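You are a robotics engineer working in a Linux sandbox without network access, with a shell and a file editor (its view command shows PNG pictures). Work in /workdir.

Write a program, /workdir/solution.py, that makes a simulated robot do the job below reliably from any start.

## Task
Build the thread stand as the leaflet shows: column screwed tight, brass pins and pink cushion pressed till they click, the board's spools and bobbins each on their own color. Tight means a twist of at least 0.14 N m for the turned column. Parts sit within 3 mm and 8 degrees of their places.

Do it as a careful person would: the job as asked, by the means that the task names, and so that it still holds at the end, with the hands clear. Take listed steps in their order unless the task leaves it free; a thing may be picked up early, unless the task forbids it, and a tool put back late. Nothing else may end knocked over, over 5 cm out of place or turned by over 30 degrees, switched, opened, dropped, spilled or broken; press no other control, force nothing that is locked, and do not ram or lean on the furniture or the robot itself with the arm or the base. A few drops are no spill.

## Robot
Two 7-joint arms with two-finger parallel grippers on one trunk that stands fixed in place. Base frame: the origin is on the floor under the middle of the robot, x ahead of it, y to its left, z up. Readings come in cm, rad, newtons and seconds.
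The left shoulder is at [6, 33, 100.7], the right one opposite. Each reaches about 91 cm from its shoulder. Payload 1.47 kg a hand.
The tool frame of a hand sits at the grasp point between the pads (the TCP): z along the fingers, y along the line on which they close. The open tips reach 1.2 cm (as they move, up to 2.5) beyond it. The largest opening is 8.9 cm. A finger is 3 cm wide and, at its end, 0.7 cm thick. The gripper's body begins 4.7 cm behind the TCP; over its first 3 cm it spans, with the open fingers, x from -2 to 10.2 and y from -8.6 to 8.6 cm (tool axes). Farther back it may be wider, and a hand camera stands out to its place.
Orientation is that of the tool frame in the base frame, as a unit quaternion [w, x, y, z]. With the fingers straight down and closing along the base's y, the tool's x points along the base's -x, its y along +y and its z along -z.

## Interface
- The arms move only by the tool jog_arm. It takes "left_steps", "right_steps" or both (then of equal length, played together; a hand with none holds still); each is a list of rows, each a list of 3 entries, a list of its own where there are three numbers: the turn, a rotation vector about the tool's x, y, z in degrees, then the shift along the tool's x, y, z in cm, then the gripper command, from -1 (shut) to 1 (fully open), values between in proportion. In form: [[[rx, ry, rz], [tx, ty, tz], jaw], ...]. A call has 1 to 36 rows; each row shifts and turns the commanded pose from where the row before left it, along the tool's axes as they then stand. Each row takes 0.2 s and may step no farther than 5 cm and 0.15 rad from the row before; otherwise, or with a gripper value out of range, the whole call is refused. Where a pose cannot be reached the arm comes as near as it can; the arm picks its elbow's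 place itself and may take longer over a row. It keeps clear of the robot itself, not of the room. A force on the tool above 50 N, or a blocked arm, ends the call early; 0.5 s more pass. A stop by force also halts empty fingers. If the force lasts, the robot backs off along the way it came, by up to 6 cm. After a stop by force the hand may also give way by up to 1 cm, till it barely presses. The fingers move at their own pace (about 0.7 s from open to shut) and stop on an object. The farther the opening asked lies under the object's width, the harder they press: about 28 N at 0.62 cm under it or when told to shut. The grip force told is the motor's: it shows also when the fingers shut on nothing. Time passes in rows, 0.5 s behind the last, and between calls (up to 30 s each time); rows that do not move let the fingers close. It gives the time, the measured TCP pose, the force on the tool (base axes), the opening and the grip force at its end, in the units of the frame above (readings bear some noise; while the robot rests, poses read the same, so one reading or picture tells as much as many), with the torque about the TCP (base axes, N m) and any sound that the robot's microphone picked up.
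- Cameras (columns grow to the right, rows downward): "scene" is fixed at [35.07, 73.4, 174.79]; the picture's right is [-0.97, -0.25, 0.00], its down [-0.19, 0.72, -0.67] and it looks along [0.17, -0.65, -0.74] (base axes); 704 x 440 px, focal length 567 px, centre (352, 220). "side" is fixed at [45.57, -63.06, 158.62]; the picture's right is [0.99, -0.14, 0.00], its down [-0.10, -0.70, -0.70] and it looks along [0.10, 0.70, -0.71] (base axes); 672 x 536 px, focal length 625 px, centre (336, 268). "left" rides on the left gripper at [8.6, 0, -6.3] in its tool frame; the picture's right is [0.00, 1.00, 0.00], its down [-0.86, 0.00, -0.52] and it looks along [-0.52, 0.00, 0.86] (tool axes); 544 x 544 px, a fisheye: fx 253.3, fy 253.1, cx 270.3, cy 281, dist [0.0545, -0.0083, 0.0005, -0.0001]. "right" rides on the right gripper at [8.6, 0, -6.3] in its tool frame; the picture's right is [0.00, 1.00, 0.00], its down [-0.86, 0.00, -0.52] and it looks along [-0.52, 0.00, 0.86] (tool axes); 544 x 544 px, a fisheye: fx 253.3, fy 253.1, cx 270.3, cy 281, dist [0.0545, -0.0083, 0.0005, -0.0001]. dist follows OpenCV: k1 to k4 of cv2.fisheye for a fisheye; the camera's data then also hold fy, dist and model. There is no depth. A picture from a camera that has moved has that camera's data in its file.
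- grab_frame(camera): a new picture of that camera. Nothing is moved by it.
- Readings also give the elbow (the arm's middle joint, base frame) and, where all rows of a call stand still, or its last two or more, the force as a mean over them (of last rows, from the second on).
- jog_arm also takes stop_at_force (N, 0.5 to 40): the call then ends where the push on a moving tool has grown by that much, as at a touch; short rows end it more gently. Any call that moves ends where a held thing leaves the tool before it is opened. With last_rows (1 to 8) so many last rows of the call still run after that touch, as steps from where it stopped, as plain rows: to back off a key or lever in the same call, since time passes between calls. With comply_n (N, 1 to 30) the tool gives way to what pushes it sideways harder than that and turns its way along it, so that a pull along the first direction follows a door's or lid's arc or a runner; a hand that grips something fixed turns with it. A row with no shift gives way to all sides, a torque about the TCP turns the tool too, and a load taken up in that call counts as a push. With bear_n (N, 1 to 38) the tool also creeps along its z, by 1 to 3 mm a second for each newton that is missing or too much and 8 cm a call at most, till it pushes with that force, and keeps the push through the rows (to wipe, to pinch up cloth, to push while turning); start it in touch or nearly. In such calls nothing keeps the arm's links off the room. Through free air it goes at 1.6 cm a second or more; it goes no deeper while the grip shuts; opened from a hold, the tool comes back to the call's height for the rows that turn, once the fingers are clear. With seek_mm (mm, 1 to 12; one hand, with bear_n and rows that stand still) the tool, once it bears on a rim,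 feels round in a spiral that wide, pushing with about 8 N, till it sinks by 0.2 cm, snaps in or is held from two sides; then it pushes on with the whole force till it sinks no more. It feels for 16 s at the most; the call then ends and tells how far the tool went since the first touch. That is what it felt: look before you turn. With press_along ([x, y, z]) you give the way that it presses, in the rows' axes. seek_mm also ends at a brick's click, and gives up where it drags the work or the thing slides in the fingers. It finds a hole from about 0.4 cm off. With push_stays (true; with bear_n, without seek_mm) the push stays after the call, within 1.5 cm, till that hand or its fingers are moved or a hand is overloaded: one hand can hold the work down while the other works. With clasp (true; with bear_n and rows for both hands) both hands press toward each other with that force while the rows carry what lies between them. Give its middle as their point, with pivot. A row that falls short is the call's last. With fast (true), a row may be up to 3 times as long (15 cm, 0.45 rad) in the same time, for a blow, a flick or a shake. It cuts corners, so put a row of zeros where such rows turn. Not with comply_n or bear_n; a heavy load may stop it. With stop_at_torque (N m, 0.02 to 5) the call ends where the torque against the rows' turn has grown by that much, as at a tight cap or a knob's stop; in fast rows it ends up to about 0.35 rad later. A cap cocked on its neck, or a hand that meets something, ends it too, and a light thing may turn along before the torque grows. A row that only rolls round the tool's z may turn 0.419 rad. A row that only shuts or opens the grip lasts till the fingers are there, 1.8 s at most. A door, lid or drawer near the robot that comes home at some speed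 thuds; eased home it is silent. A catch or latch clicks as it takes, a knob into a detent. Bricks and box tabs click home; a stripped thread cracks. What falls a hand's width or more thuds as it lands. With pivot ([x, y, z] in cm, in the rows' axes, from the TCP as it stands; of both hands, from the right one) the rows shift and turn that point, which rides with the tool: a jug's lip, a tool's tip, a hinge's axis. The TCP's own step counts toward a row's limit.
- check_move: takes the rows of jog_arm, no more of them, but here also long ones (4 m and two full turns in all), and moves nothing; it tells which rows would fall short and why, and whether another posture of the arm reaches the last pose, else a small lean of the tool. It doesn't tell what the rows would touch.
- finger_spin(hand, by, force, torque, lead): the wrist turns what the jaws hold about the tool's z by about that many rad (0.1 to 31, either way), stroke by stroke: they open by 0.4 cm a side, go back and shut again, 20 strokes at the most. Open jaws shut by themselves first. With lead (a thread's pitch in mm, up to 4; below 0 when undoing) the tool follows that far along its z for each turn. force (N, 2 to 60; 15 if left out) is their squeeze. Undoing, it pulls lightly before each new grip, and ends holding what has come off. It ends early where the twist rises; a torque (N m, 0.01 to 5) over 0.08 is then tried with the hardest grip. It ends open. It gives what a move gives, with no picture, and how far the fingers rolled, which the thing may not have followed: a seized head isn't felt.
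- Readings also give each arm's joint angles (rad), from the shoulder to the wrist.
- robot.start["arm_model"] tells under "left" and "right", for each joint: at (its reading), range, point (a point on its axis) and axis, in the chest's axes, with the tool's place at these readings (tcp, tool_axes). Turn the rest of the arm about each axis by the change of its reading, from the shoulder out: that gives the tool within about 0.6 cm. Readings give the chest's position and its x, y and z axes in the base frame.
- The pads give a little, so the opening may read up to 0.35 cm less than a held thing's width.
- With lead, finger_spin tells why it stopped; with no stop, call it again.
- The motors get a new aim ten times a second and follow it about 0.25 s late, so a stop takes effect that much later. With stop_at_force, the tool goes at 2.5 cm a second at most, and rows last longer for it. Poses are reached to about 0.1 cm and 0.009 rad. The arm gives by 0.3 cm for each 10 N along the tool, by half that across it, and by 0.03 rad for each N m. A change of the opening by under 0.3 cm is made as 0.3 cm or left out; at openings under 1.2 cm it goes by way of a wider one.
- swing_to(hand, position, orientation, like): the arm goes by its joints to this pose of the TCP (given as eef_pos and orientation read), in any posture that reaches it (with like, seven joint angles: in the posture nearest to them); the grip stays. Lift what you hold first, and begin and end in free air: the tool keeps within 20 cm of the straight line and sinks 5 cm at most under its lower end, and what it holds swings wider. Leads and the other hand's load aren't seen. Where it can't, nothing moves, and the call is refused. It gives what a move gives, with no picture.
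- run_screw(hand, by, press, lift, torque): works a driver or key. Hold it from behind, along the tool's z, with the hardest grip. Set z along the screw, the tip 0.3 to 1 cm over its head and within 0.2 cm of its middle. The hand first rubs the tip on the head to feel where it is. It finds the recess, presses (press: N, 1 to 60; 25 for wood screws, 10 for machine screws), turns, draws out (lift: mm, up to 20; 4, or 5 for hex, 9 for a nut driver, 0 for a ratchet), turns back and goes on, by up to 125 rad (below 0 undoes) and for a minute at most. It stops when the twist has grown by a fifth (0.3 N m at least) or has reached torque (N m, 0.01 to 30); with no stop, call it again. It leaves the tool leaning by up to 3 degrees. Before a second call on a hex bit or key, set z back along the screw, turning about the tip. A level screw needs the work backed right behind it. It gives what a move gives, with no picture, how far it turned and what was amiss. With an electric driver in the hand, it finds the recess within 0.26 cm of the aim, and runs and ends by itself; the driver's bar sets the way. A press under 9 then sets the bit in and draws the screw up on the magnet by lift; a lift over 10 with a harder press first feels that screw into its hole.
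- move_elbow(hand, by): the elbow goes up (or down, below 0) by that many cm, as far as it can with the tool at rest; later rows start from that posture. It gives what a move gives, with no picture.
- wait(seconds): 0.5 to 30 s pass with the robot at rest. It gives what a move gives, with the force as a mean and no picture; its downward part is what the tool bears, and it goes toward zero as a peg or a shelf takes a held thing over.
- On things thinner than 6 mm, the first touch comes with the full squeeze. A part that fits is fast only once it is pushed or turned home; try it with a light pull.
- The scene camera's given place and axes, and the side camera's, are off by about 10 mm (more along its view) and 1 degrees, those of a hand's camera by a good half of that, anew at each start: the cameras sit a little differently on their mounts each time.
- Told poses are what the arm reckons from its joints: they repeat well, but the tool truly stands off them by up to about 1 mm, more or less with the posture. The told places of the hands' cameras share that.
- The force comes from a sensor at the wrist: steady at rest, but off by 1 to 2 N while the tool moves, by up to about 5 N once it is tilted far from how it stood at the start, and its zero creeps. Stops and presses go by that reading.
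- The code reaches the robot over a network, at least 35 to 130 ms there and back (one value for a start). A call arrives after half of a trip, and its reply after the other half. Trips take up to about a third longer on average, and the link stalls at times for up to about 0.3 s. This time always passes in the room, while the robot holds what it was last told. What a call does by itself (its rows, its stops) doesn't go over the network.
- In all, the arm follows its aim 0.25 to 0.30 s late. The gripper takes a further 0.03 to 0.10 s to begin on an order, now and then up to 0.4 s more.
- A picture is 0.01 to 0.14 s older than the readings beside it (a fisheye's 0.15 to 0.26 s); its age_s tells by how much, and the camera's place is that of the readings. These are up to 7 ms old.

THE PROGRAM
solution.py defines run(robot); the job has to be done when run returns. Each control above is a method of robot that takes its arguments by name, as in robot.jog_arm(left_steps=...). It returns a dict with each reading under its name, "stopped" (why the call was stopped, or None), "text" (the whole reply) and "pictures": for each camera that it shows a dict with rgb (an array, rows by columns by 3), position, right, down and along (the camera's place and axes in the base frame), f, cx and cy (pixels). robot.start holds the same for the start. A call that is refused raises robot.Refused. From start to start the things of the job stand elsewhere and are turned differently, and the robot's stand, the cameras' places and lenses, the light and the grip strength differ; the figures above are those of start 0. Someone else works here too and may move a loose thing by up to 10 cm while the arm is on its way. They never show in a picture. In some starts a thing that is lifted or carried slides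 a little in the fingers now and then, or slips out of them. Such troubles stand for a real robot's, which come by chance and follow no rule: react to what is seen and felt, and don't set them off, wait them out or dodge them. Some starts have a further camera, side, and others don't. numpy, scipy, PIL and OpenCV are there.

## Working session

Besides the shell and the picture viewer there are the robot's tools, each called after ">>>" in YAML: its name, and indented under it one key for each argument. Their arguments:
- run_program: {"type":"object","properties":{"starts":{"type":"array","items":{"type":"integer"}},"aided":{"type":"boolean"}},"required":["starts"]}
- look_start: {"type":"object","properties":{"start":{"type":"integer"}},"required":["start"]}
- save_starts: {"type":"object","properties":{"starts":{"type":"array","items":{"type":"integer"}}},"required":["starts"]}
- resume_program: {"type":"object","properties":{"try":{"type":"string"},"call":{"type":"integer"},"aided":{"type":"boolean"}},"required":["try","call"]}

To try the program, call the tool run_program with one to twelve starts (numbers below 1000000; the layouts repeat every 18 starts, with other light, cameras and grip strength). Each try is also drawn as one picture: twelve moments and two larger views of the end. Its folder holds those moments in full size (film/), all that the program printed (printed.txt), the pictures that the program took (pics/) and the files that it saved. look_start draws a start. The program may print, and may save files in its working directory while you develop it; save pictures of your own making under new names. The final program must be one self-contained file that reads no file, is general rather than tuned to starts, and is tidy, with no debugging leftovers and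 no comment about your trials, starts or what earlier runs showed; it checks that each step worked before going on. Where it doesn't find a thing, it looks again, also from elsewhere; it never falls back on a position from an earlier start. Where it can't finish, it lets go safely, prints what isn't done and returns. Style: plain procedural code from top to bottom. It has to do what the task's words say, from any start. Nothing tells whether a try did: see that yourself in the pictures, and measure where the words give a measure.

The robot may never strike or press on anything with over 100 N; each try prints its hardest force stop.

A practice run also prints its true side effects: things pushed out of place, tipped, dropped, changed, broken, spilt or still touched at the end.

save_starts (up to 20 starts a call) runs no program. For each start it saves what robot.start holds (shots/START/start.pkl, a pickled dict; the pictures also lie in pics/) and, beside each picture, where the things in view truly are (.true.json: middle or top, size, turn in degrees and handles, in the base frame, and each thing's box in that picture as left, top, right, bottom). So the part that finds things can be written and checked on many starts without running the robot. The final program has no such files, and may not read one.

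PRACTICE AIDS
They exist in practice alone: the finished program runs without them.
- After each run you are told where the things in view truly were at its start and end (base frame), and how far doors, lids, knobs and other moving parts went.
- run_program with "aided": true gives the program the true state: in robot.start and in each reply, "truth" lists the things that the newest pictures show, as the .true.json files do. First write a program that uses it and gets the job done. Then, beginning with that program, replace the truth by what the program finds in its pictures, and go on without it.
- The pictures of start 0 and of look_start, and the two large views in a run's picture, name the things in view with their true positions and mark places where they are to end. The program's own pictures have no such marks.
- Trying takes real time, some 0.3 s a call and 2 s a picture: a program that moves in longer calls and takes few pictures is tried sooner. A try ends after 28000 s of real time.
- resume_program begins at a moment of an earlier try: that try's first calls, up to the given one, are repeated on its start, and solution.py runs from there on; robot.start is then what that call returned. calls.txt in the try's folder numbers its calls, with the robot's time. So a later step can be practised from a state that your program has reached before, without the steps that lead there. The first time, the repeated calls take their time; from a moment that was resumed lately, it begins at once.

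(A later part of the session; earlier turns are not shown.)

```bash
cd /workdir && cat src/c_look.py src/c_parts.py
```

```text
# ---------------------------------------------------------------- pictures

def camera_of(job, view, mount=None):
    """Place and axes of a view's camera, corrected by how it truly sits on its hand."""
    mount = job["mount"][view["hand"]] if mount is None else mount
    return view["position"] - job["offset"][view["hand"]] + view["axes"] @ mount[:3], view["axes"] @ turn(mount[3:])


def bent(view, angle):
    k1, k2, k3, k4 = view["dist"]
    square = angle * angle
    return angle * (1 + square * (k1 + square * (k2 + square * (k3 + square * k4))))


def project(view, camera, points):
    local = (points - camera[0]) @ camera[1]
    radius = np.hypot(local[..., 0], local[..., 1]) + 1e-9
    scale = bent(view, np.minimum(np.arctan2(radius, local[..., 2]), 1.5)) / radius
    return local[..., :2] * scale[..., None] * view["focal"] + view["centre"]


def rays(view, camera, pixels):
    flat = (pixels - view["centre"]) / view["focal"]
    angles = np.linspace(0, 1.5, 300)
    angle = np.interp(np.linalg.norm(flat, axis=-1), bent(view, angles), angles)[..., None]
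    return np.concatenate([unit(flat) * np.sin(angle), np.cos(angle)], axis=-1) @ camera[1].T


def pixel_values(image, pixels):
    """Values at the nearest pixels; the picture's border stands for all that lies outside."""
    columns = np.clip(pixels[..., 0] + 0.5, 0, image.shape[1] - 1).astype(np.intp)
    rows = np.clip(pixels[..., 1] + 0.5, 0, image.shape[0] - 1).astype(np.intp)
    return image[rows, columns]


def clear_pixels(view, camera, tool, width):
    """Where a picture shows the room and not the gripper or the lens's rim."""
    height, breadth = view["shape"]
    clear = np.zeros((height, breadth), np.uint8)
    cv2.circle(clear, tuple(int(v) for v in view["centre"]), int(1.1 * view["focal"][0]), 1, -1)
    clear[[0, 1, -2, -1]] = clear[:, [0, 1, -2, -1]] = 0
    pad, tip = width / 2, tip_reach(width)
    for side in (-1, 1):
        fingers = [(x, side * (pad + y), tip - z) for x in (-1.5, 1.5)
                   for y, z in ((0, 0), (0.8, 0), (1.5, 1.2), (0, 3), (1.6, 3), (0, 5), (4, 5))]
        corners = project(view, camera, tool[0] + np.array(fingers) @ tool[1].T)
        cv2.fillConvexPoly(clear, cv2.convexHull(corners.round().astype(np.int32)), 0)
    clear[int(project(view, camera, tool[0] + tool[1] @ (2.4, 0, -4.2))[1]):] = 0
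    return cv2.erode(clear, np.ones((5, 5), np.uint8)) > 0


def grey_of(job, view, rgb):
    """The colour that the grey board has in this picture."""
    samples = rgb[::8, ::8][view["clear"][::8, ::8]]
    if "stand" in job:
        x, y = np.meshgrid(np.arange(-9.5, 9.6), np.arange(-32, 32.1))
        points = np.stack([x, y, 0 * x + BOARD[2][1]], axis=-1)[(np.abs(x) > 8.5) | (np.abs(y) > 9.5)]
        pixels = project(view, camera_of(job, view), on_stand(job, points))
        seen = pixel_values(view["clear"], pixels)
        if seen.sum() > 60:
            samples = pixel_values(rgb, pixels[seen])
    brightest = samples.max(axis=1)
    greyish = (samples.min(axis=1) > 0.7 * brightest) & (brightest > 50) & (brightest < 250)
    return np.median(samples[greyish], axis=0) if greyish.sum() > 20 else np.full(3, 140, np.float32)


def make_view(job, hand, picture, tool, width):
    """A picture with its camera, and with its colours balanced on the board."""
    left, _, right = np.linalg.svd(np.array([picture["right"], picture["down"], picture["along"]]).T)
    view = dict(hand=hand, position=np.array(picture["position"]), axes=left @ right, dist=picture["dist"],
                focal=np.array([picture["f"], picture["fy"]]), centre=np.array([picture["cx"], picture["cy"]]),
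                shape=picture["rgb"].shape[:2])
    view["clear"] = clear_pixels(view, camera_of(job, view), tool, width)
    rgb = cv2.GaussianBlur(picture["rgb"].astype(np.float32), (0, 0), 0.6)
    rgb = rgb * (np.float32(BOARD_GREY) / grey_of(job, view, rgb)).astype(np.float32)
    hue, saturation, value = cv2.split(cv2.cvtColor(rgb, cv2.COLOR_RGB2HSV))
    shares = dict(dark=(0.3 - value) / 0.15, white=(value - 0.6) / 0.1 * (saturation < 0.2))
    for name, ranges in PAINTS.items():
        shares[name] = np.maximum.reduce([
            np.minimum.reduce([0.5 + ((high - low) / 2 - np.abs((hue - (low + high) / 2 + 180) % 360 - 180)) / 5,
                               0.5 + (saturation - least) / 0.14, (value - 0.03) / 0.04])
            for low, high, least in ranges])
    view["paint"] = {name: (255 * np.clip(share, 0, 1) * view["clear"]).astype(np.uint8) for name, share in shares.items()}
    red, green, blue = cv2.split(np.log(rgb + 0.08))
    view["tones"] = np.dstack([(red + green + blue) / 4, red - green, (red + green) / 2 - blue])
    return view


def look(job, hand):
    picture = job["robot"].grab_frame(camera=hand)["pictures"][hand]
    return make_view(job, hand, picture, pose_of(job, hand), width_of(job, hand))


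def nearest_edges(view, pixels, normals, reach):
    """Along each normal, the place and the strength of the best colour step within reach."""
    steps = np.arange(-reach - 1.5, reach + 1.6, 0.5)
    line = (pixels[:, None] + steps[:, None] * normals[:, None]).astype(np.float32)
    tones = cv2.remap(view["tones"], line[..., 0], line[..., 1], cv2.INTER_LINEAR)
    rise = np.linalg.norm(tones[:, 4:] - tones[:, :-4], axis=2)
    before, middle, after, steps = rise[:, :-2], rise[:, 1:-1], rise[:, 2:], steps[3:-3]
    peaks = np.sqrt(middle) * (middle >= before) * (middle > after) * (1 - 0.5 * (steps / reach) ** 2)
    best = np.arange(len(pixels)), peaks.argmax(axis=1)
    bend = np.minimum(before[best] - 2 * middle[best] + after[best], -1e-6)
    offsets = steps[best[1]] + 0.25 * np.clip((before[best] - after[best]) / bend, -1, 1)
    strength = middle[best] * (peaks[best] > 0) * pixel_values(view["clear"], pixels)
    return pixels + offsets[:, None] * normals, strength


def normals_of(view, camera, points, tangents):
    """Pixels of points on an outline, with the outline's normals in the picture."""
    pixels = project(view, camera, points)
    along = unit(project(view, camera, points + 0.01 * tangents) - pixels)
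    return pixels, np.c_[along[:, 1], -along[:, 0]]


# ---------------------------------------------------------------- finding the base and the cameras' mounts

def spots_of(view, colour, count):
    """Middles and areas of the largest spots of a colour."""
    mask = cv2.morphologyEx((view["paint"][colour] > 127).astype(np.uint8), cv2.MORPH_OPEN, np.ones((2, 2), np.uint8))
    _, _, stats, middles = cv2.connectedComponentsWithStats(mask)
    order = 1 + np.argsort(-stats[1:, cv2.CC_STAT_AREA])[:count]
    return [(middles[i] - 0.5, stats[i, cv2.CC_STAT_AREA]) for i in order if stats[i, cv2.CC_STAT_AREA] >= 12]


def stand_at(values):
    return dict(origin=np.array(values[:3]), axes=turn(values[3] * UP))


def find_base(job, view):
    """The base's frame from three of its dots, as (x, y, z, turn), or None."""
    camera, colours = camera_of(job, view), ("yellow", "green", "blue")
    model = np.array([complex(*HOLES[colour]) for colour in colours])
    best, least = None, 0.6
    for spots in itertools.product(*[spots_of(view, colour, 8) for colour in colours]):
        lines = rays(view, camera, np.array([middle for middle, _ in spots]))
        seen = (lines[:, 0] + 1j * lines[:, 1]) / np.maximum(-lines[:, 2], 0.05)
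        (scale, middle), *_ = np.linalg.lstsq(np.c_[model, np.ones(3)], seen, rcond=None)
        height = 1 / max(abs(scale), 1e-6)
        areas = np.array([area for _, area in spots]) / view["focal"].prod() * height ** 2 / np.abs(lines[:, 2]) ** 3
        misfit = np.abs(seen - scale * model - middle).max() * height + np.abs(np.sqrt(areas / np.pi) - DOT_RADIUS).mean()
        if misfit < least:
            best = np.r_[camera[0] + height * np.array([middle.real, middle.imag, -1]), np.angle(scale)]
            least = misfit
    return best


def fit_to_dots(job, hand, views, base, free):
    """Fits the camera's mount (6 values) and the base's frame (4 values) to the dots, as far as they are free.

    Returns both and the misfit in pixels.
    """
    middles = np.array([(*HOLES[colour], 0) for colour in COLOURS])
    rims = (middles[:, None] + DOT_RADIUS * ring(40)).reshape(-1, 3)
    tangents = np.tile(np.cross(UP, ring(40)), (4, 1))
    values = np.r_[job["mount"][hand], base]

    def in_room(points):
        return values[6:9] + points @ turn(values[9] * UP).T

    def misfits(chosen):
        values[free] = chosen
        found = [np.sum((project(view, camera_of(job, view, values[:6]), in_room(points)) - pixels) * normals, axis=1)
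                 for view, points, pixels, normals in marks]
        return np.concatenate(found + [values[:3] * 0.5, values[3:6] * 30])

    marks = []
    for view, (colour, middle) in itertools.product(views, zip(COLOURS, middles)):
        outline = project(view, camera_of(job, view), in_room(middle + DOT_RADIUS * ring(12)))
        area = cv2.contourArea(outline.astype(np.float32))
        for pixel, size in spots_of(view, colour, 4):
            if np.linalg.norm(pixel - outline.mean(axis=0)) < 0.7 * np.sqrt(area) and 0.7 < size / area < 1.3:
                marks.append((view, np.array([middle, middle]), np.array([pixel, pixel]), np.eye(2)))
    if len(marks) < len(free):
        return values[:6], values[6:], np.inf
    values[free] = least_squares(misfits, values[free], loss="soft_l1").x
    for reach in (5, 3, 2):
        marks = []
        for view in views:
            pixels, normals = normals_of(view, camera_of(job, view, values[:6]), in_room(rims), tangents @ turn(values[9] * UP).T)
            edges, strength = nearest_edges(view, pixels, normals, reach)
            marks.append((view, *(a[strength > 0.08] for a in (rims, edges, normals))))
        values[free] = least_squares(misfits, values[free], loss="cauchy", f_scale=0.6).x
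    return values[:6], values[6:], np.median(np.abs(misfits(values[free])))


# ---------------------------------------------------------------- finding the parts

@functools.cache
def shape_of(kind):
    """A kind's profile with the outward normals of its stretches, and a map of what is solid."""
    corners = np.array([row[:2] for row in PROFILES[kind]], float)
    steps = np.diff(corners, axis=0)
    solid = np.zeros((600, 200), np.uint8)
    cv2.fillPoly(solid, [np.round((corners + (0, 0.2)) * 50).astype(np.int32)], 1)
    return dict(corners=corners, normals=unit(steps[:, ::-1] * (1, -1)), lengths=np.linalg.norm(steps, axis=1),
                paints=[row[2] for row in PROFILES[kind][:-1]], solid=cv2.erode(solid, np.ones((5, 5), np.uint8)) > 0)


def outline_of(kind, eye):
    """Points and tangents of the edges that show from an eye, all in the part's own frame."""
    shape = shape_of(kind)
    corners, normals, paints = shape["corners"], shape["normals"], shape["paints"]
    points, tangents = [], []
    for i in range(1, len(normals)):
        outward = ring(int(np.clip(corners[i, 0] * 18, 10, 40)))
        circle = corners[i, 0] * outward + corners[i, 1] * UP
        before, after = (np.sum((n[0] * outward + n[1] * UP) * (eye - circle), axis=1) > 0 for n in normals[i - 1:i + 1])
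        marked = paints[i - 1] != paints[i] or normals[i - 1] @ normals[i] < 0.4
        keep = (before | after) if marked else (before != after)
        points.append(circle[keep])
        tangents.append(np.cross(UP, outward)[keep])
    for (r0, z0), (r1, z1), (out, up), length in zip(corners, corners[1:], normals, shape["lengths"]):
        cosine = (r0 - up * (eye[2] - z0) / out) / max(np.hypot(*eye[:2]), 1e-6) if abs(out) > 0.05 else 2
        for side in (-1, 1) if abs(cosine) < 1 and length > 0.4 else ():
            angle = np.arctan2(eye[1], eye[0]) + side * np.arccos(cosine)
            ends = np.array([(r * np.cos(angle), r * np.sin(angle), z) for r, z in ((r0, z0), (r1, z1))])
            count = int(length / 0.3)
            points.append(ends[0] + (ends[1] - ends[0]) * (np.arange(count)[:, None] + 0.5) / count)
            tangents.append(np.tile(unit(ends[1] - ends[0]), (count, 1)))
    points, tangents = np.concatenate(points), np.concatenate(tangents)
    sight = points[:, None] + unit(eye - points)[:, None] * np.geomspace(0.12, 10, 28)[:, None]
    cells = np.stack([np.hypot(sight[..., 0], sight[..., 1]), sight[..., 2] + 0.2], axis=-1) * 50
    seen = ~pixel_values(shape["solid"], cells).any(axis=1)
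    return points[seen], tangents[seen]


@functools.cache
def surface_of(kind):
    """Patches of a kind's painted surface: points (from its middle), normals with areas, paints."""
    shape = shape_of(kind)
    grain = np.sqrt(radius_of(kind) * length_of(kind)) / 3.2
    points, normals, paints = [], [], []
    for a, b, normal, length, paint in zip(shape["corners"], shape["corners"][1:], shape["normals"],
                                           shape["lengths"], shape["paints"]):
        rows = int(np.ceil(length / grain))
        for row in range(rows if paint and length > 0.2 else 0):
            radius, height = a + (b - a) * (row + 0.5) / rows
            outward = ring(max(4, int(2 * np.pi * radius / grain))) @ turn(len(points) * UP)
            area = 2 * np.pi * radius * length / rows / len(outward) * (3 if paint in ("dark", "white") else 1)
            points.append(radius * outward + (height - length_of(kind) / 2) * UP)
            normals.append((normal[0] * outward + normal[1] * UP) * area)
            paints += [paint] * len(outward)
    return np.concatenate(points).astype(np.float32), np.concatenate(normals).astype(np.float32), np.array(paints)


def paint_of(part):
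    return part.get("colour") or dict(pin="brass", cushion="pink").get(part["kind"], "wood")


def blot(job, view, points):
    """The pixels that a convex body through these points covers."""
    mask = np.zeros(view["shape"], np.uint8)
    pixels = project(view, camera_of(job, view), points)
    cv2.fillConvexPoly(mask, cv2.convexHull(np.clip(pixels, -999, 999).round().astype(np.int32)), 1)
    return cv2.dilate(mask, np.ones((3, 3), np.uint8)) > 0


def evidence_for(job, view, part):
    """For each paint of a part, how far each pixel speaks for the part (1) or against it (-1)."""
    evidence = {}
    eye = camera_of(job, view)[0]
    others = [(other, blot(job, view, part_balls(other)[:, :3])) for other in other_parts(job, part)
              if np.linalg.norm(middle_of(other) - eye) < 60]
    for name in set(surface_of(part["kind"])[2]):
        paint = paint_of(part) if name == "own" else name
        share = view["paint"][paint].astype(np.float32) / 255
        known = np.zeros(view["shape"], bool)
        dot = HOLES.get("yellow" if paint == "brass" else paint)
        if dot:
            known |= blot(job, view, on_base(job, (*dot, 0) + (DOT_RADIUS + 0.15) * ring(24)))
        if paint == "wood":
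            known |= blot(job, view, on_stand(job, np.clip(9.5 * ring(48), -6.6, 6.6)[:, None] - np.outer((0, 2), UP)).reshape(-1, 3))
        for other, covered in others:
            if paint_of(other) == paint or {paint_of(other), paint} in ({"wood", "pink"}, {"yellow", "brass"}):
                known |= covered
        against = (1 - share) * (0.3 if paint in ("dark", "white", "brass") else 1)
        if part["kind"] == "bobbin":
            against *= 1 - 0.8 * (view["paint"]["white"] > 127)
        evidence[name] = (share * ~known - against) * view["clear"]
    return evidence


def cover_of(job, views, evidence, kind, middles, axes):
    """For poses of a part: how much of its paint the views confirm, and how much they should show."""
    points, normals, paints = surface_of(kind)
    frames = frame_along(axes).astype(np.float32).transpose(0, 2, 1)
    points, normals = middles[:, None].astype(np.float32) + points @ frames, normals @ frames
    confirmed, due = np.zeros(len(middles)), np.zeros(len(middles))
    for view, maps in zip(views, evidence):
        camera = [a.astype(np.float32) for a in camera_of(job, view)]
        sight = camera[0] - points
        size = np.maximum(np.einsum("nmi,nmi->nm", normals, sight), 0) / np.einsum("nmi,nmi->nm", sight, sight) ** 1.25
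        pixels = project(view, camera, points)
        due += (size * pixel_values(view["clear"], pixels)).sum(axis=1)
        for name, image in maps.items():
            confirmed += (size[:, paints == name] * pixel_values(image, pixels[:, paints == name])).sum(axis=1)
    return confirmed, due


def likely_places(job, views, evidence, part, count):
    """The places on and about the board at which the views agree most on the part's paint."""
    name = "own" if "colour" in part else paint_of(part)
    x, y, z = np.meshgrid(np.arange(-15, 24, 0.4), np.arange(-50, 50, 0.4), np.arange(-2.6, 2.4, 0.6), indexing="ij")
    grid = on_stand(job, np.stack([x, y, z], axis=-1)).astype(np.float32)
    votes, voters = np.zeros(x.shape, np.float32), np.zeros(x.shape, np.float32)
    for view, maps in zip(views, evidence):
        camera = [a.astype(np.float32) for a in camera_of(job, view)]
        pixels = project(view, camera, grid)
        weight = pixel_values(view["clear"], pixels) / np.sum((grid - camera[0]) ** 2, axis=-1) ** 2 * 25 ** 4
        votes += weight * np.maximum(pixel_values(maps[name], pixels), 0)
        voters += weight
    blur = (0.4, 0.4, 2.0) if part["kind"] == "pin" else min(radius_of(part["kind"]), 1.5) * np.array([1.4, 1.4, 0.9])
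    votes = ndimage.gaussian_filter((votes / (voters + 0.3)) ** 2, blur)
    votes[(x > 11.5) & (np.abs(y) < 21) | (np.hypot(x - WOOL_CONE["foot"][0], y - WOOL_CONE["foot"][1]) < 6)] = 0
    if part["kind"] == "pin":
        votes[box_distance(np.stack([x, y, 0 * z - 1], axis=-1), RACK) < 0] *= 6
    places = []
    for _ in range(count):
        best = np.unravel_index(votes.argmax(), votes.shape)
        if votes[best] > 0.02:
            places.append(grid[best].astype(float))
        votes[np.hypot(x - x[best], y - y[best]) < 3.5] = 0
    return places


def views_of(job, views, point, count=6):
    """The views that show a point best."""
    eyes = [camera_of(job, view) for view in views]
    seen = [(np.linalg.norm(eye[0] - point), i) for i, (view, eye) in enumerate(zip(views, eyes))
            if pixel_values(view["clear"], project(view, eye, point + 0.8 * ring(4))).any()]
    return [i for distance, i in sorted(seen)[:count] if distance < 2 * min(seen)[0] + 4]


def at_rest(job, kind, middles, axes):
    """These middles of a part, raised or lowered till it lies on the fixtures."""
    rims = part_balls(dict(kind=kind, axis=UP, foot=-length_of(kind) / 2 * UP))[:, :3]
    points = in_stand(job, middles[:, None] + rims @ frame_along(axes).transpose(0, 2, 1))
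    floor = np.full(points.shape[:-1], TABLE[2][1])
    for box in FIXTURES:
        over = np.all([(points[..., i] > box[i][0] + 0.1) & (points[..., i] < box[i][1] - 0.1) for i in (0, 1)], axis=0)
        if kind == "pin" and box is RACK:
            over &= np.abs(axes[:, 2:]) < 0.95
        floor[over] = np.maximum(floor[over], box[2][1])
    return middles + (floor - points[..., 2]).max(axis=1)[:, None] * UP


def poses_by_paint(job, views, evidence, part, place):
    """Distinct poses near a place that explain the paint in the views, the best first."""
    rng, kind = np.random.default_rng(0), part["kind"]
    axes = np.concatenate([[UP] * 3, ring(16), unit(ring(6) + 2 * UP), unit(ring(6) + 0.7 * UP), [-UP]])
    middles = np.tile(place, (len(axes), 1))
    for step, tilt, tries in ((0.6, 0, 30), (0.35, 0.15, 16), (0.2, 0.12, 20), (0.12, 0.08, 24), (0.06, 0.04, 24)):
        moves = rng.normal(size=(3, len(axes), tries, 3)) * (np.arange(tries) > 0)[:, None]
        middles = middles[:, None] + step * (moves[0] + moves[1] * axes[:, None] * length_of(kind) / 3)
        axes = unit(axes[:, None] + moves[2] * tilt * (np.arange(tries) % 2)[:, None]).reshape(-1, 3)
        middles = at_rest(job, kind, middles.reshape(-1, 3), axes)
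        scores = cover_of(job, views, evidence, kind, middles, axes)[0].reshape(-1, tries)
        order = np.argsort(-scores.max(axis=1))[:max(8, len(scores) * 2 // 3)]
        middles, axes = (a.reshape(-1, tries, 3)[order, scores[order].argmax(axis=1)] for a in (middles, axes))
    poses, least = [], max(0.5 * scores.max(), 0)
    for middle, axis, score in zip(middles, axes, scores[order].max(axis=1)):
        for way in (1,) if KINDS[kind]["two_way"] else (1, -1):
            likeness = [pose["axis"] @ axis * way for pose in poses]
            if max(np.abs(likeness) if KINDS[kind]["two_way"] else likeness, default=0) < 0.96 and score > least:
                poses.append(placed(part, middle - way * axis * length_of(kind) / 2, way * axis))
    return poses[:4]


def in_sight(job, eye, points):
    """Which points no fixture hides from an eye."""
    eye, points = in_stand(job, eye), in_stand(job, points) + 0.1 * UP
    boxes = np.array(FIXTURES)
    crossings = (boxes - eye[:, None]) / (points - eye + 1e-9)[:, None, :, None]
    enter, leave = crossings.min(axis=3).max(axis=2), crossings.max(axis=3).min(axis=2)
    return ~((enter < leave) & (enter > 0) & (enter < 1)).any(axis=1)


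def edge_marks(job, view, part, reach):
    """The part's outline in its own frame, with the nearest edges of a view, their normals and weights.

    Near a camera the normals are shortened, so that a misfit of 1 stays about a millimetre.
    """
    camera, frame = camera_of(job, view), frame_along(part["axis"])
    points, tangents = outline_of(part["kind"], (camera[0] - part["foot"]) @ frame)
    pixels, normals = normals_of(view, camera, part["foot"] + points @ frame.T, tangents @ frame.T)
    clear = pixel_values(view["clear"], pixels) & in_sight(job, camera[0], part["foot"] + points @ frame.T)
    if not clear.any():
        return view, points[:0], pixels[:0], normals[:0], np.zeros(0)
    scale = max(1, 0.085 * view["focal"][0] / np.linalg.norm(camera[0] - middle_of(part)))
    edges, strength = nearest_edges(view, pixels[clear], normals[clear], reach * scale)
    return view, points[clear], edges, normals[clear] / scale, np.clip(strength / 0.3 - 0.2, 0, 1)


def fit_to_edges(job, views, part, reaches, slack=(1.0, 0.5), axes=np.eye(3)):
    """Moves a part onto the edges in the views; "match" tells which share of its outline is there.

    slack is how far its place (cm) and its axis (rad) are in doubt beforehand, along the given axes.
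    """
    half = length_of(part["kind"]) / 2 * UP
    first = part

    def moved(values):
        frame = turn(values[3:] @ frame_along(part["axis"]).T[:2]) @ frame_along(part["axis"])
        return middle_of(part) + values[:3], frame

    def misfits(values):
        middle, frame = moved(values)
        seen = [np.sum((project(view, camera_of(job, view), middle + (points - half) @ frame.T) - edges) * normals, axis=1)
                for view, points, edges, normals, _ in marks]
        return np.concatenate(seen + [2 * (middle - middle_of(first)) @ axes / slack[0],
                                      2 * (frame[:, 2] - first["axis"]) @ axes / slack[1]])

    for reach in reaches:
        marks = [edge_marks(job, view, part, reach) for view in views]
        strength = np.concatenate([mark[4] for mark in marks])
        values = np.zeros(5)
        offsets = misfits(values)
        slopes = np.array([misfits(nudge) - offsets for nudge in np.eye(5) * 1e-3]).T / 1e-3
        for _ in range(5):
            left = (offsets + slopes @ values)[:-6]
            weights = np.sqrt(np.r_[strength / (1 + (left / (0.3 * reach)) ** 2), np.ones(6)])
            values = np.linalg.lstsq(slopes * weights[:, None], -offsets * weights, rcond=None)[0]
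        middle, frame = moved(values)
        part = placed(part, middle - frame @ half, frame[:, 2])
    return dict(part, match=np.sum(strength * np.exp(-(left / 0.8) ** 2)) / max(len(left), 20))


def fit_resting(job, views, part, reaches):
    """Fits a part to the edges; it is taken to stand or lie level unless a tilt fits clearly better."""
    kind = part["kind"]
    free = fit_to_edges(job, views, part, reaches)
    standing = abs(free["axis"][2]) > 0.7
    level = UP * np.sign(free["axis"][2]) if standing else unit(free["axis"] * (1, 1, 0))
    if kind == "column" and not standing:
        level = unit(level - 0.025 * UP)
    middle = at_rest(job, kind, middle_of(free)[None], level[None])[0]
    if angle_between(level, free["axis"]) > min(15 / radius_of(kind), 20) or abs(middle[2] - middle_of(free)[2]) > 0.7:
        return free
    pose = placed(free, middle - level * length_of(kind) / 2, level)
    pose = fit_to_edges(job, views, pose, (3, 2, 1.5), ((1, 1, 0.01), 0.001 if standing else (0.5, 0.5, 0.001)))
    return pose if pose["match"] > free["match"] - 0.1 else free


def rated(job, views, part, evidence=None):
    """A fitted pose with its "cover", the share of its paint that is confirmed, and its "quality" in all."""
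    evidence = evidence or [evidence_for(job, view, part) for view in views]
    confirmed, due = cover_of(job, views, evidence, part["kind"], middle_of(part)[None], part["axis"][None])
    cover = confirmed[0] / max(due[0], 1e-6)
    return dict(part, cover=cover, quality=cover + 4 * part["match"])


def best_along(job, views, evidence, part):
    """The best place of a thin part along its own axis, which its edges alone hardly tell."""
    poses = [placed(part, part["foot"] + step * part["axis"], part["axis"]) for step in np.arange(-1.6, 1.7, 0.2)]
    poses = [rated(job, views, fit_to_edges(job, views, pose, (1.5,), (0.05, 0.01)), evidence) for pose in poses]
    return max(poses, key=lambda pose: pose["quality"] + pose["cover"])


def is_borne(job, part):
    """Whether a pose rests on the fixtures or on another part, as a loose thing must."""
    middle = middle_of(part)
    lift = at_rest(job, part["kind"], middle[None], part["axis"][None])[0, 2] - middle[2]
    leans = scene_distance(job, part_balls(part)[:, :3], other_parts(job, part)).min() < 0.4
    return in_stand(job, middle)[0] > TABLE[0][0] - 0.5 and lift < 0.8 and (lift > -0.8 or leans)


def locate(job, views, part):
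    """The part as the views show it, or None."""
    evidence = [evidence_for(job, view, part) for view in views]
    best = None
    for place in likely_places(job, views, evidence, part, 5):
        chosen = views_of(job, views, place)
        near, maps = [views[i] for i in chosen], [evidence[i] for i in chosen]
        for pose in poses_by_paint(job, near, maps, part, place) if len(near) > 1 else ():
            pose = rated(job, near, fit_resting(job, near, pose, (3, 3, 2, 1.5)), maps)
            if part["kind"] == "pin" and abs(pose["axis"][2]) < 0.99 and pose["quality"] > GONE:
                pose = rated(job, near, fit_resting(job, near, best_along(job, near, maps, pose), (1.5,)), maps)
            plausible = pose["match"] > 0.18 and pose["cover"] > 0 and is_borne(job, pose)
            if plausible and pose["quality"] > (best["quality"] if best else FOUND):
                best = pose
    if best is not None and KINDS[part["kind"]]["two_way"] and best["axis"][2] < 0:
        best = reversed_part(best)
    return best


def seen_again(job, views, part, slack=(0.25, 0.25, 0.04), least=STILL_THERE):
    """The part, corrected a little by these views, or None if it isn't where it should be."""
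    pose = rated(job, views, fit_to_edges(job, views, part, (3, 2, 1.5), (slack, 0.03)))
    return pose if min(pose["quality"], 6 * pose["match"]) > least else None


def well_in_view(job, view, part):
    """Whether a view shows the place of a part from near and with nothing before it."""
    camera, points = camera_of(job, view), part_balls(part)[:, :3]
    line = middle_of(part) + (camera[0] - middle_of(part)) * np.linspace(0.02, 0.6, 30)[:, None]
    free = min((part_distance(line, other).min() for other in other_parts(job, part)), default=9)
    shown = pixel_values(view["clear"], project(view, camera, points)) & in_sight(job, camera[0], points)
    return np.linalg.norm(camera[0] - middle_of(part)) < 30 and free > 0.6 * radius_of(part["kind"]) and shown.mean() > 0.75
```

```bash
cd /workdir && cat src/d_plan.py src/e_survey.py
```

```text
# ---------------------------------------------------------------- choosing grips

@functools.cache
def holds_for(kind, band, cramped=False):
    """The ways to hold a part by a band: its foot and axis in the tool frame, and how firm each is.

    A hold is set by the slant of the fingers against the axis, by the height of their lowest
    corner over the foot, and by how far their farthest corner goes past the axis. For a cramped
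    place the holds are those with the finger tips alone.
    """
    low, high, width, least = band
    heights = 0.22 + np.arange(-30, 40) * np.clip((high - low) / 7, 0.16, 0.5)
    pasts = (0.22, 0.35, 0.5) if cramped else (0.2, 0.45, 0.75, 1.05, 1.3, 1.5, 1.9, 2.4)
    slant, height, past = (g.ravel() for g in np.meshgrid(np.radians(np.arange(-165, 181, 15)), heights, pasts))
    sin, cos, tip = np.sin(slant), np.cos(slant), tip_reach(width)
    axes = np.c_[sin, 0 * sin, -cos]
    across = np.c_[cos, 0 * sin, sin] * np.where(sin < -1e-6, -1, 1)[:, None]
    feet = tip * UP - (height + 1.5 * np.abs(sin))[:, None] * axes - (past - 1.5 * np.abs(cos))[:, None] * across
    line = feet[:, None] + np.linspace(low, high, 41)[:, None] * axes[:, None]
    inside = np.minimum(tip - line[..., 2], 1.5 - np.abs(line[..., 0]))
    touching = (inside > 0.1) & (line[..., 2] > tip - 3.7)
    contact = touching.mean(axis=1) * (high - low)
    inside = (inside * touching).sum(axis=1) / np.maximum(touching.sum(axis=1), 1)
    aside = np.abs((line[..., 0] * touching).sum(axis=1)) / np.maximum(touching.sum(axis=1), 1)
    good = (contact >= 0.2) & (inside >= 0.12) if cramped else (contact >= least) & (inside >= min(0.38, width * 0.27))
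    pad = np.array([(x, width / 2, tip - z) for x in np.linspace(-1.5, 1.5, 5) for z in np.linspace(0, 5, 8)])
    for wider in [cylinder for cylinder in KINDS[kind]["hull"] if cylinder[0] > width / 2 + 0.1]:
        for i in np.flatnonzero(good):
            offset = pad - feet[i]
            along = offset @ axes[i]
            beside = np.linalg.norm(offset - along[:, None] * axes[i], axis=1) > wider[0] + 0.05
            good[i] = (beside | (along < wider[1] - 0.15) | (along > wider[2] + 0.15)).all()
    firmness = np.minimum(contact / least, 1.5) + 0.9 * np.minimum(inside, 0.9) - 0.3 * aside
    return feet[good], axes[good], firmness[good] - 0.8 * (band != KINDS[kind]["bands"][0])


def poses_around(part, feet, axes, count=24):
    """For each hold, the tool poses round the part's axis at which the held part stands as `part` does."""
    beside = np.cross(UP, part["axis"]) if abs(part["axis"][2]) < 0.99 else (0, 1, 0)
    around = frame_along(part["axis"], unit(beside)) @ turn(np.arange(count)[:, None] * 2 * np.pi / count * UP)
    frames = around[None] @ frame_along(axes).transpose(0, 2, 1)[:, None]
    return part["foot"] - np.einsum("hkij,hj->hki", frames, feet), frames


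def rate_poses(job, part, positions, frames, width, opening, rise, wanted=True):
    """Scores, for each hand, of tool poses that take or leave the part; -inf where they collide.

    A lying pin can only be taken from straight above, with the tips on the board, and the hand
    then has to be level to stand it up.
    """
    shape = positions.shape[:-1]
    positions, frames = positions.reshape(-1, 3), frames.reshape(-1, 3, 3)
    thin = part["kind"] == "pin"
    wanted = np.broadcast_to(wanted, (2,) + shape).reshape(2, -1) & (frames[:, 2, 2] < (0.1 if thin else -0.31))
    scores = np.full(wanted.shape, -np.inf)
    for hand, row, chosen in zip(HANDS, scores, wanted):
        if chosen.any():
            row[chosen] = comfort(job, hand, positions[chosen], frames[chosen], rise)
    alive = np.flatnonzero(np.isfinite(scores).any(axis=0))
    others = other_parts(job, part)
    room = np.full(len(positions), -np.inf)
    room[alive] = np.minimum(wrist_clearance(job, positions[alive], frames[alive]), 1.0)
    shut, wide = finger_balls(width), finger_balls(opening)
    tips = np.concatenate([shut[:12], wide[:12]])
    gap = -0.05 if thin and lies_flat(part) else 0.1
    checks = ((tips, [], gap, 2.0), (wide, others, gap, 1.0), (body_balls(opening), others + [part], 0.3, 1.0))
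    for balls, parts, least, weight in checks:
        alive = alive[room[alive] > 0]
        room[alive] = np.minimum(room[alive], weight * (ball_clearance(job, positions[alive], frames[alive], balls, parts) - least))
    scores = np.where(room > 0, scores + 1.5 * np.sqrt(np.maximum(room, 0)), -np.inf)
    return scores.reshape((2,) + shape)


def grip_options(job, part, play, cramped=False):
    """All ways to take the part as it lies, with each hand's scores by hold and by turn.

    Grips like those that have failed on this part score less.
    """
    options = []
    either = KINDS[part["kind"]]["two_way"] and abs(part["axis"][2]) < 0.6
    for version, band in itertools.product([part, reversed_part(part)][:1 + either], KINDS[part["kind"]]["bands"]):
        feet, axes, firmness = holds_for(part["kind"], band, cramped)
        positions, frames = poses_around(version, feet, axes, 72 if cramped else 24)
        scores = rate_poses(job, version, positions, frames, band[2], band[2] + play, 3.5)
        scores += firmness[:, None] + 0.6 * (play - 1.3)
        for failed in part["failed"]:
            scores -= 0.8 * (np.abs(np.einsum("hkij,ij->hkj", frames, failed)).min(axis=2) > 0.98)
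        options.append(dict(part=version, feet=feet, axes=axes, positions=positions, frames=frames,
                            scores=scores, width=band[2], opening=band[2] + play))
    return options


def plans_to(job, options, goal, rise):
    """For each option, the best plan that takes the part with one grip to the goal."""
    plans = []
    for option in options:
        usable = np.isfinite(option["scores"]).any(axis=2)
        holds = np.flatnonzero(usable.any(axis=0))
        if not len(holds):
            continue
        positions, frames = poses_around(goal, option["feet"][holds], option["axes"][holds])
        ends = rate_poses(job, goal, positions, frames, option["width"], option["width"] + RELEASE_PLAY, rise,
                          usable[:, holds, None])
        totals = option["scores"][:, holds] + ends.max(axis=2, keepdims=True)
        side, index, around = np.unravel_index(totals.argmax(), totals.shape)
        if np.isfinite(totals.max()):
            plans.append(dict(score=totals.max(), hand=HANDS[side], part=option["part"], goal=goal, seat=None,
                              position=option["positions"][holds[index], around], frame=option["frames"][holds[index], around],
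                              width=option["width"], opening=option["opening"]))
    return plans


def leaving_poses(job, hand, goal, rise):
    """Tool poses that put the hand's load at the goal, the best first."""
    load = job["load"][hand]
    positions, frames = poses_around(goal, load["foot"][None], load["axis"][None], 48)
    side = HANDS.index(hand)
    scores = rate_poses(job, goal, positions, frames, load["width"], load["width"] + RELEASE_PLAY, rise,
                        np.arange(2)[:, None, None] == side)[side, 0]
    roll = coordinates(job, hand, positions[0], frames[0])[:, 5] - present(job, hand)[5]
    scores = scores - 0.1 * np.abs(roll)
    return [(positions[0, i], frames[0, i]) for i in np.argsort(-scores) if np.isfinite(scores[i])]


def resting_axes(kind):
    """The ways in which a part may be put on the board, the steadiest first."""
    lying = [np.array([-np.cos(angle), np.sin(angle), 0]) for angle in np.radians((0, 45, -45, 90, -90))]
    return lying if kind in ("pin", "column") else [UP] + lying


def resting_places(job, part, axes):
    """Poses on the free board where the part may wait for another grip, the handiest first."""
    kind, others, near = part["kind"], other_parts(job, part), middle_of(part)
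    x, y = np.meshgrid(np.arange(-6, 7, 1.5), np.arange(-30, 30.1, 1.5))
    spots = on_stand(job, np.stack([x, y, 0 * x - 1], axis=-1).reshape(-1, 3))
    found = []
    for rank, axis in enumerate(axes):
        middles = at_rest(job, kind, spots, np.tile(axis, (len(spots), 1)))
        rims = part_balls(dict(kind=kind, axis=axis, foot=-length_of(kind) / 2 * axis))[:, :3]
        local = in_stand(job, middles[:, None] + rims)
        room = np.minimum.reduce([box_distance(local, box) for box in FIXTURES[2:]]
                                 + [part_distance(middles[:, None] + rims, other) for other in others]).min(axis=1)
        inland = (local[..., 0].min(axis=1) > BOARD[0][0] + 0.5) & (np.abs(local[..., 1]).max(axis=1) < BOARD[1][1] - 1)
        cost = np.where(inland & (room > 1), 0.1 * np.linalg.norm(middles - near, axis=1) - np.minimum(room, 3.5), np.inf)
        for _ in range(2):
            best = cost.argmin()
            if np.isfinite(cost[best]):
                found.append((cost[best] + 0.3 * rank, placed(part, middles[best] - axis * length_of(kind) / 2, axis)))
            cost[np.linalg.norm(middles - middles[best], axis=1) < 8] = np.inf
    return [pose for _, pose in sorted(found, key=lambda entry: entry[0])]


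def best_of(plans):
    return max(plans, key=lambda plan: plan["score"], default=None)


def best_score(plans):
    return max((plan["score"] for plan in plans), default=-np.inf)


def direct_plans(job, part, options, seat):
    """Plans that bring the part to its seat, or to where it can slide the rest of the way down its pin."""
    plans = []
    for gap in seat["gaps"]:
        found = plans_to(job, options, placed(part, seat["foot"] + gap * UP, UP), max(seat["entry"] + 1, 4) - gap)
        plans += [dict(plan, score=plan["score"] - 0.6 * gap, seat=seat) for plan in found]
        if best_score(plans) > GOOD_PLAN:
            break
    return plans


def plans_for(job, part, seat):
    """Plans for the part's next move: to its seat, or else to a place that allows a better grip."""
    plans, choices = [], []
    for play in (1.3, 0.75):
        choices.append(grip_options(job, part, play))
        plans += direct_plans(job, part, choices[-1], seat)
        if best_score(plans) > GOOD_PLAN:
            return plans
    if max(option["scores"].max() for options in choices for option in options) < POOR_GRIP:
        choices.append(grip_options(job, part, 0.65, cramped=True))
    for rest in resting_places(job, part, resting_axes(part["kind"])):
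        if best_score(plans) > FAIR_PLAN:
            break
        first = best_of(plans_to(job, sum(choices, []), rest, 2.0))
        if first is not None:
            second = max(best_score(direct_plans(job, rest, grip_options(job, dict(rest, failed=()), 1.3), seat)), 0)
            plans.append(dict(first, score=min(first["score"], second) + 0.05 * max(first["score"], second) - 0.7))
    return plans


# ---------------------------------------------------------------- looking round

def side_of(hand):
    return 1 if hand == "left" else -1


def park(job, hand):
    position, frame = poses_at(job, hand, np.array([36, 48 * side_of(hand), 112, 0, 0, 0.0]))
    return np.linalg.norm(pose_of(job, hand)[0] - position) < 1 or travel(job, hand, position, frame)


def give_way_to(job, hand):
    return park(job, HANDS[1 - HANDS.index(hand)])


def aimed_pose(job, hand, target, roll, lean, sideways, distance):
    """A tool pose whose camera looks at the target from this distance; the angles are in degrees."""
    heading = bearing(job, hand, target)
    tilt = np.radians(np.array([lean, sideways]) @ [[np.sin(heading), -np.cos(heading), 0], [np.cos(heading), np.sin(heading), 0]])
    frame = turn(tilt) @ turn((heading + np.radians(roll)) * UP) @ FINGERS_DOWN
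    return target - frame @ (CAMERA + distance * unit((-0.3, 0, 0.95))), frame


def base_poses(job, hand):
    angles = ((100, 22, 0, 18), (0, 45, 0, 22), (-100, 22, 0, 18), (-40, 25, 25 * side_of(hand), 21))
    return [aimed_pose(job, hand, job["base"][:3], *row) for row in angles]


def close_poses(job, hand, target):
    poses = []
    for roll, least in ((100, 22), (0, 45), (-100, 22)):
        choices = [aimed_pose(job, hand, target, roll, lean, 0, 15) for lean in range(least, 62, 8)]
        poses += [pose for pose in choices if reach_margin(job, hand, *pose) > 3][:1]
    return poses


def station_poses(job, hand, stations):
    """Tool poses for cameras at (x, y, z, lean) over the hand's side of the workplace."""
    poses = []
    for x, y, z, lean in stations:
        frame = turn([0, -np.radians(lean), 0]) @ FINGERS_DOWN
        poses.append((on_stand(job, (x, y * side_of(hand), z)) - frame @ CAMERA, frame))
    return poses


def board_poses(job, hand):
    return station_poses(job, hand, ((2, 9, 20, 19), (2, 21, 20, 19), (2, 33, 20, 19), (-11, 33, 19, 40), (-11, 17, 19, 40)))


def other_poses(job, hand):
    return station_poses(job, hand, ((-8, 3, 19, 15), (-6, 13, 17, 10), (-6, 26, 17, 10), (-9, 44, 20, 30),
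                                     (4, 44, 20, 30), (9, 28, 19, 35)))


def views_from(job, hand, poses):
    """Pictures from these poses; each is drawn back as far as the things below it demand."""
    views = []
    if not give_way_to(job, hand):
        return views
    for position, frame in poses:
        positions = position + np.arange(12)[:, None] * unit(UP - (0.5, 0, 0))
        room = hand_clearance(job, positions, np.tile(frame, (12, 1, 1)), 8.88)
        if travel(job, hand, positions[np.argmax(room > 2)], frame, 8.88):
            views.append(look(job, hand))
    return views


def overview(job, hand):
    """Looks down on the table from several places till the base shows; returns the view and the base."""
    for x, y in ((48, 8), (48, -2), (48, 20), (42, 8)):
        for view in views_from(job, hand, [(np.array([x, y * side_of(hand), 110.0]), turn([0, -0.6, 0]) @ FINGERS_DOWN)]):
            base = find_base(job, view)
            if base is not None:
                return view, base
    return None, None


def tip_height(job, hand):
    position, frame = pose_of(job, hand)
    return (position + finger_balls(0)[:12, :3] @ frame.T)[:, 2].min()


def touch(job, hands, point, depth):
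    """Lowers shut finger tips onto a point, to at most this depth under it.

    Returns the hand that now touches there and its force reading before the touch, or None.
    """
    leans = np.radians([(a, b, 0) for a in (-12, 0, 12) for b in (0, -12, -24)])
    frames = (turn(leans)[:, None] @ turn(np.arange(12)[:, None] * np.pi / 6 * UP) @ FINGERS_DOWN).reshape(-1, 3, 3)
    positions = point - frames[:, :, 2] * tip_reach(0)
    room = np.minimum(hand_clearance(job, positions + 1.5 * UP, frames, 0), 1.0)
    scores = np.array([comfort(job, hand, positions, frames, 2.5) + room + 10 * frames[:, 2, 2] ** 2 for hand in hands])
    scores[0] += 0.5
    for best in np.argsort(-scores, axis=None)[:4]:
        side, i = np.unravel_index(best, scores.shape)
        hand = hands[side]
        if np.isfinite(scores[side, i]) and room[i] > 0.3 and give_way_to(job, hand):
            set_opening(job, hand, 0)
            if travel(job, hand, positions[i] + 1.5 * UP, frames[i]):
                settle_at(job, hand, positions[i] + 1.5 * UP, frames[i])
                unloaded = steady_force(job, hand)
                if shift(job, hand, -(1.5 + depth) * UP, step=0.1, stop_at_force=2.5):
                    return hand, unloaded
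                shift(job, hand, (2.5 + depth) * UP)
                return None
    return None


def get_bearings(job, hand):
    """Finds the base and how the hand's camera sits; returns the views taken, or None.

    The first hand feels the base's height and sets the frame of the workplace; the second is
    brought into line with it.
    """
    first = "base" not in job
    view, base = overview(job, hand)
    if view is None:
        return None
    if first:
        job["base"], job["stand"] = base, stand_at(base)
    views = [view] + views_from(job, hand, base_poses(job, hand))
    base, free = job["base"].copy(), [0, 1, 2, 3, 4, 5, 6, 7, 9]
    if first:
        job["mount"][hand], base, misfit = fit_to_dots(job, hand, views, base, free + [8])
        if misfit > 1:
            return None
        job["base"], job["stand"] = base.copy(), stand_at(base)
        if touch(job, [hand], on_base(job, (-4.0, 0, 0)), 0.8):
            base[2] = tip_height(job, hand)
            shift(job, hand, 2.5 * UP)
    job["mount"][hand], base, misfit = fit_to_dots(job, hand, views, base, free)
    if first:
        job["base"], job["stand"] = base, stand_at(base)
    else:
        job["offset"][hand] = base[:3] - job["base"][:3]
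    return views[1:] if misfit < 1 else None


def forget(job, part):
    entry = job["parts"][part["id"]]
    if "foot" in entry:
        entry.update(was=entry.pop("foot"), seated=False)


def remember(job, part):
    job["parts"][part["id"]].update(foot=part["foot"], axis=part["axis"])


def missing(job):
    return [part for part in job["parts"] if "foot" not in part]


def forget_moved(job, views, skip=None):
    """Forgets the loose parts that these views show to be gone; tells whether there were any."""
    gone = []
    for part in other_parts(job, skip):
        near = [view for view in views if not part["seated"] and well_in_view(job, view, part)]
        if near and seen_again(job, near, part, least=GONE) is None:
            gone.append(part)
    for part in gone:
        forget(job, part)
    return bool(gone)


def note_seated(job, part):
    job["parts"][part["id"]].update(foot=part["seat"]["foot"] + part["seat"]["proud"] * UP, axis=UP, seated=True)


def found_on_seat(job, views, part):
    """Notes a part as seated if the views show it on the seat that it was taken to."""
    pose = placed(part, part["seat"]["foot"] + part["seat"]["proud"] * UP, UP)
    fitted = rated(job, views, fit_to_edges(job, views, pose, (4, 3, 2, 1.5), ((0.1, 0.1, 0.4), 0.03)))
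    found = fitted["match"] + min(fitted["cover"], 0) > 0.25 and np.linalg.norm(fitted["foot"] - pose["foot"]) < 0.5
    if found:
        note_seated(job, part)
    return found


def look_closer(job, views, part):
    """Locates a part anew, with more views from near."""
    hand = min(HANDS, key=lambda hand: np.linalg.norm(middle_of(part) - job["shoulder"][hand]))
    views += views_from(job, hand, close_poses(job, hand, middle_of(part)))
    forget(job, part)
    found = locate(job, views, part)
    if found is not None:
        remember(job, found)


def find_missing(job, views):
    """Locates the parts whose place isn't known; those that lean or show poorly get a closer look."""
    doubtful = []
    for part in missing(job) if views else ():
        near = [views[i] for i in views_of(job, views, part["seat"]["foot"], 4)] if "seat" in part else []
        found = None if near and found_on_seat(job, near, part) else locate(job, views, part)
        if found is not None:
            remember(job, found)
            odd = found["axis"][2] < 0.999 and found["kind"] != "column"
            if found["quality"] < SURE + 0.8 * odd:
                doubtful.append(found)
    for part in doubtful:
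        look_closer(job, views, part)


def search(job):
    """Looks for the parts whose place isn't known, first on the side where they were last, in time from other places."""
    left = np.mean([in_stand(job, part["was"])[1] for part in missing(job) if "was" in part] or [0]) > 0
    near, far = HANDS if left else HANDS[::-1]
    rounds = [[(near, board_poses)], [(near, base_poses), (far, base_poses), (far, board_poses)]]
    if any(part["searches"] for part in missing(job)):
        rounds = [rounds[0] + [(near, other_poses)] + rounds[1] + [(far, other_poses)]]
    for part in missing(job):
        part["searches"] += 1
    views = []
    for stations in rounds:
        for hand, poses in stations:
            views += views_from(job, hand, poses(job, hand))
        forget_moved(job, views)
        find_missing(job, views)
        if not missing(job):
            break


def refit_base(job, hand):
    """Looks again at how the base lies in its jig."""
    views = views_from(job, hand, base_poses(job, hand)[:3])
    _, base, misfit = fit_to_dots(job, hand, views, job["base"], [6, 7, 9])
    if misfit < 1:
        job["base"] = base
    return views
```

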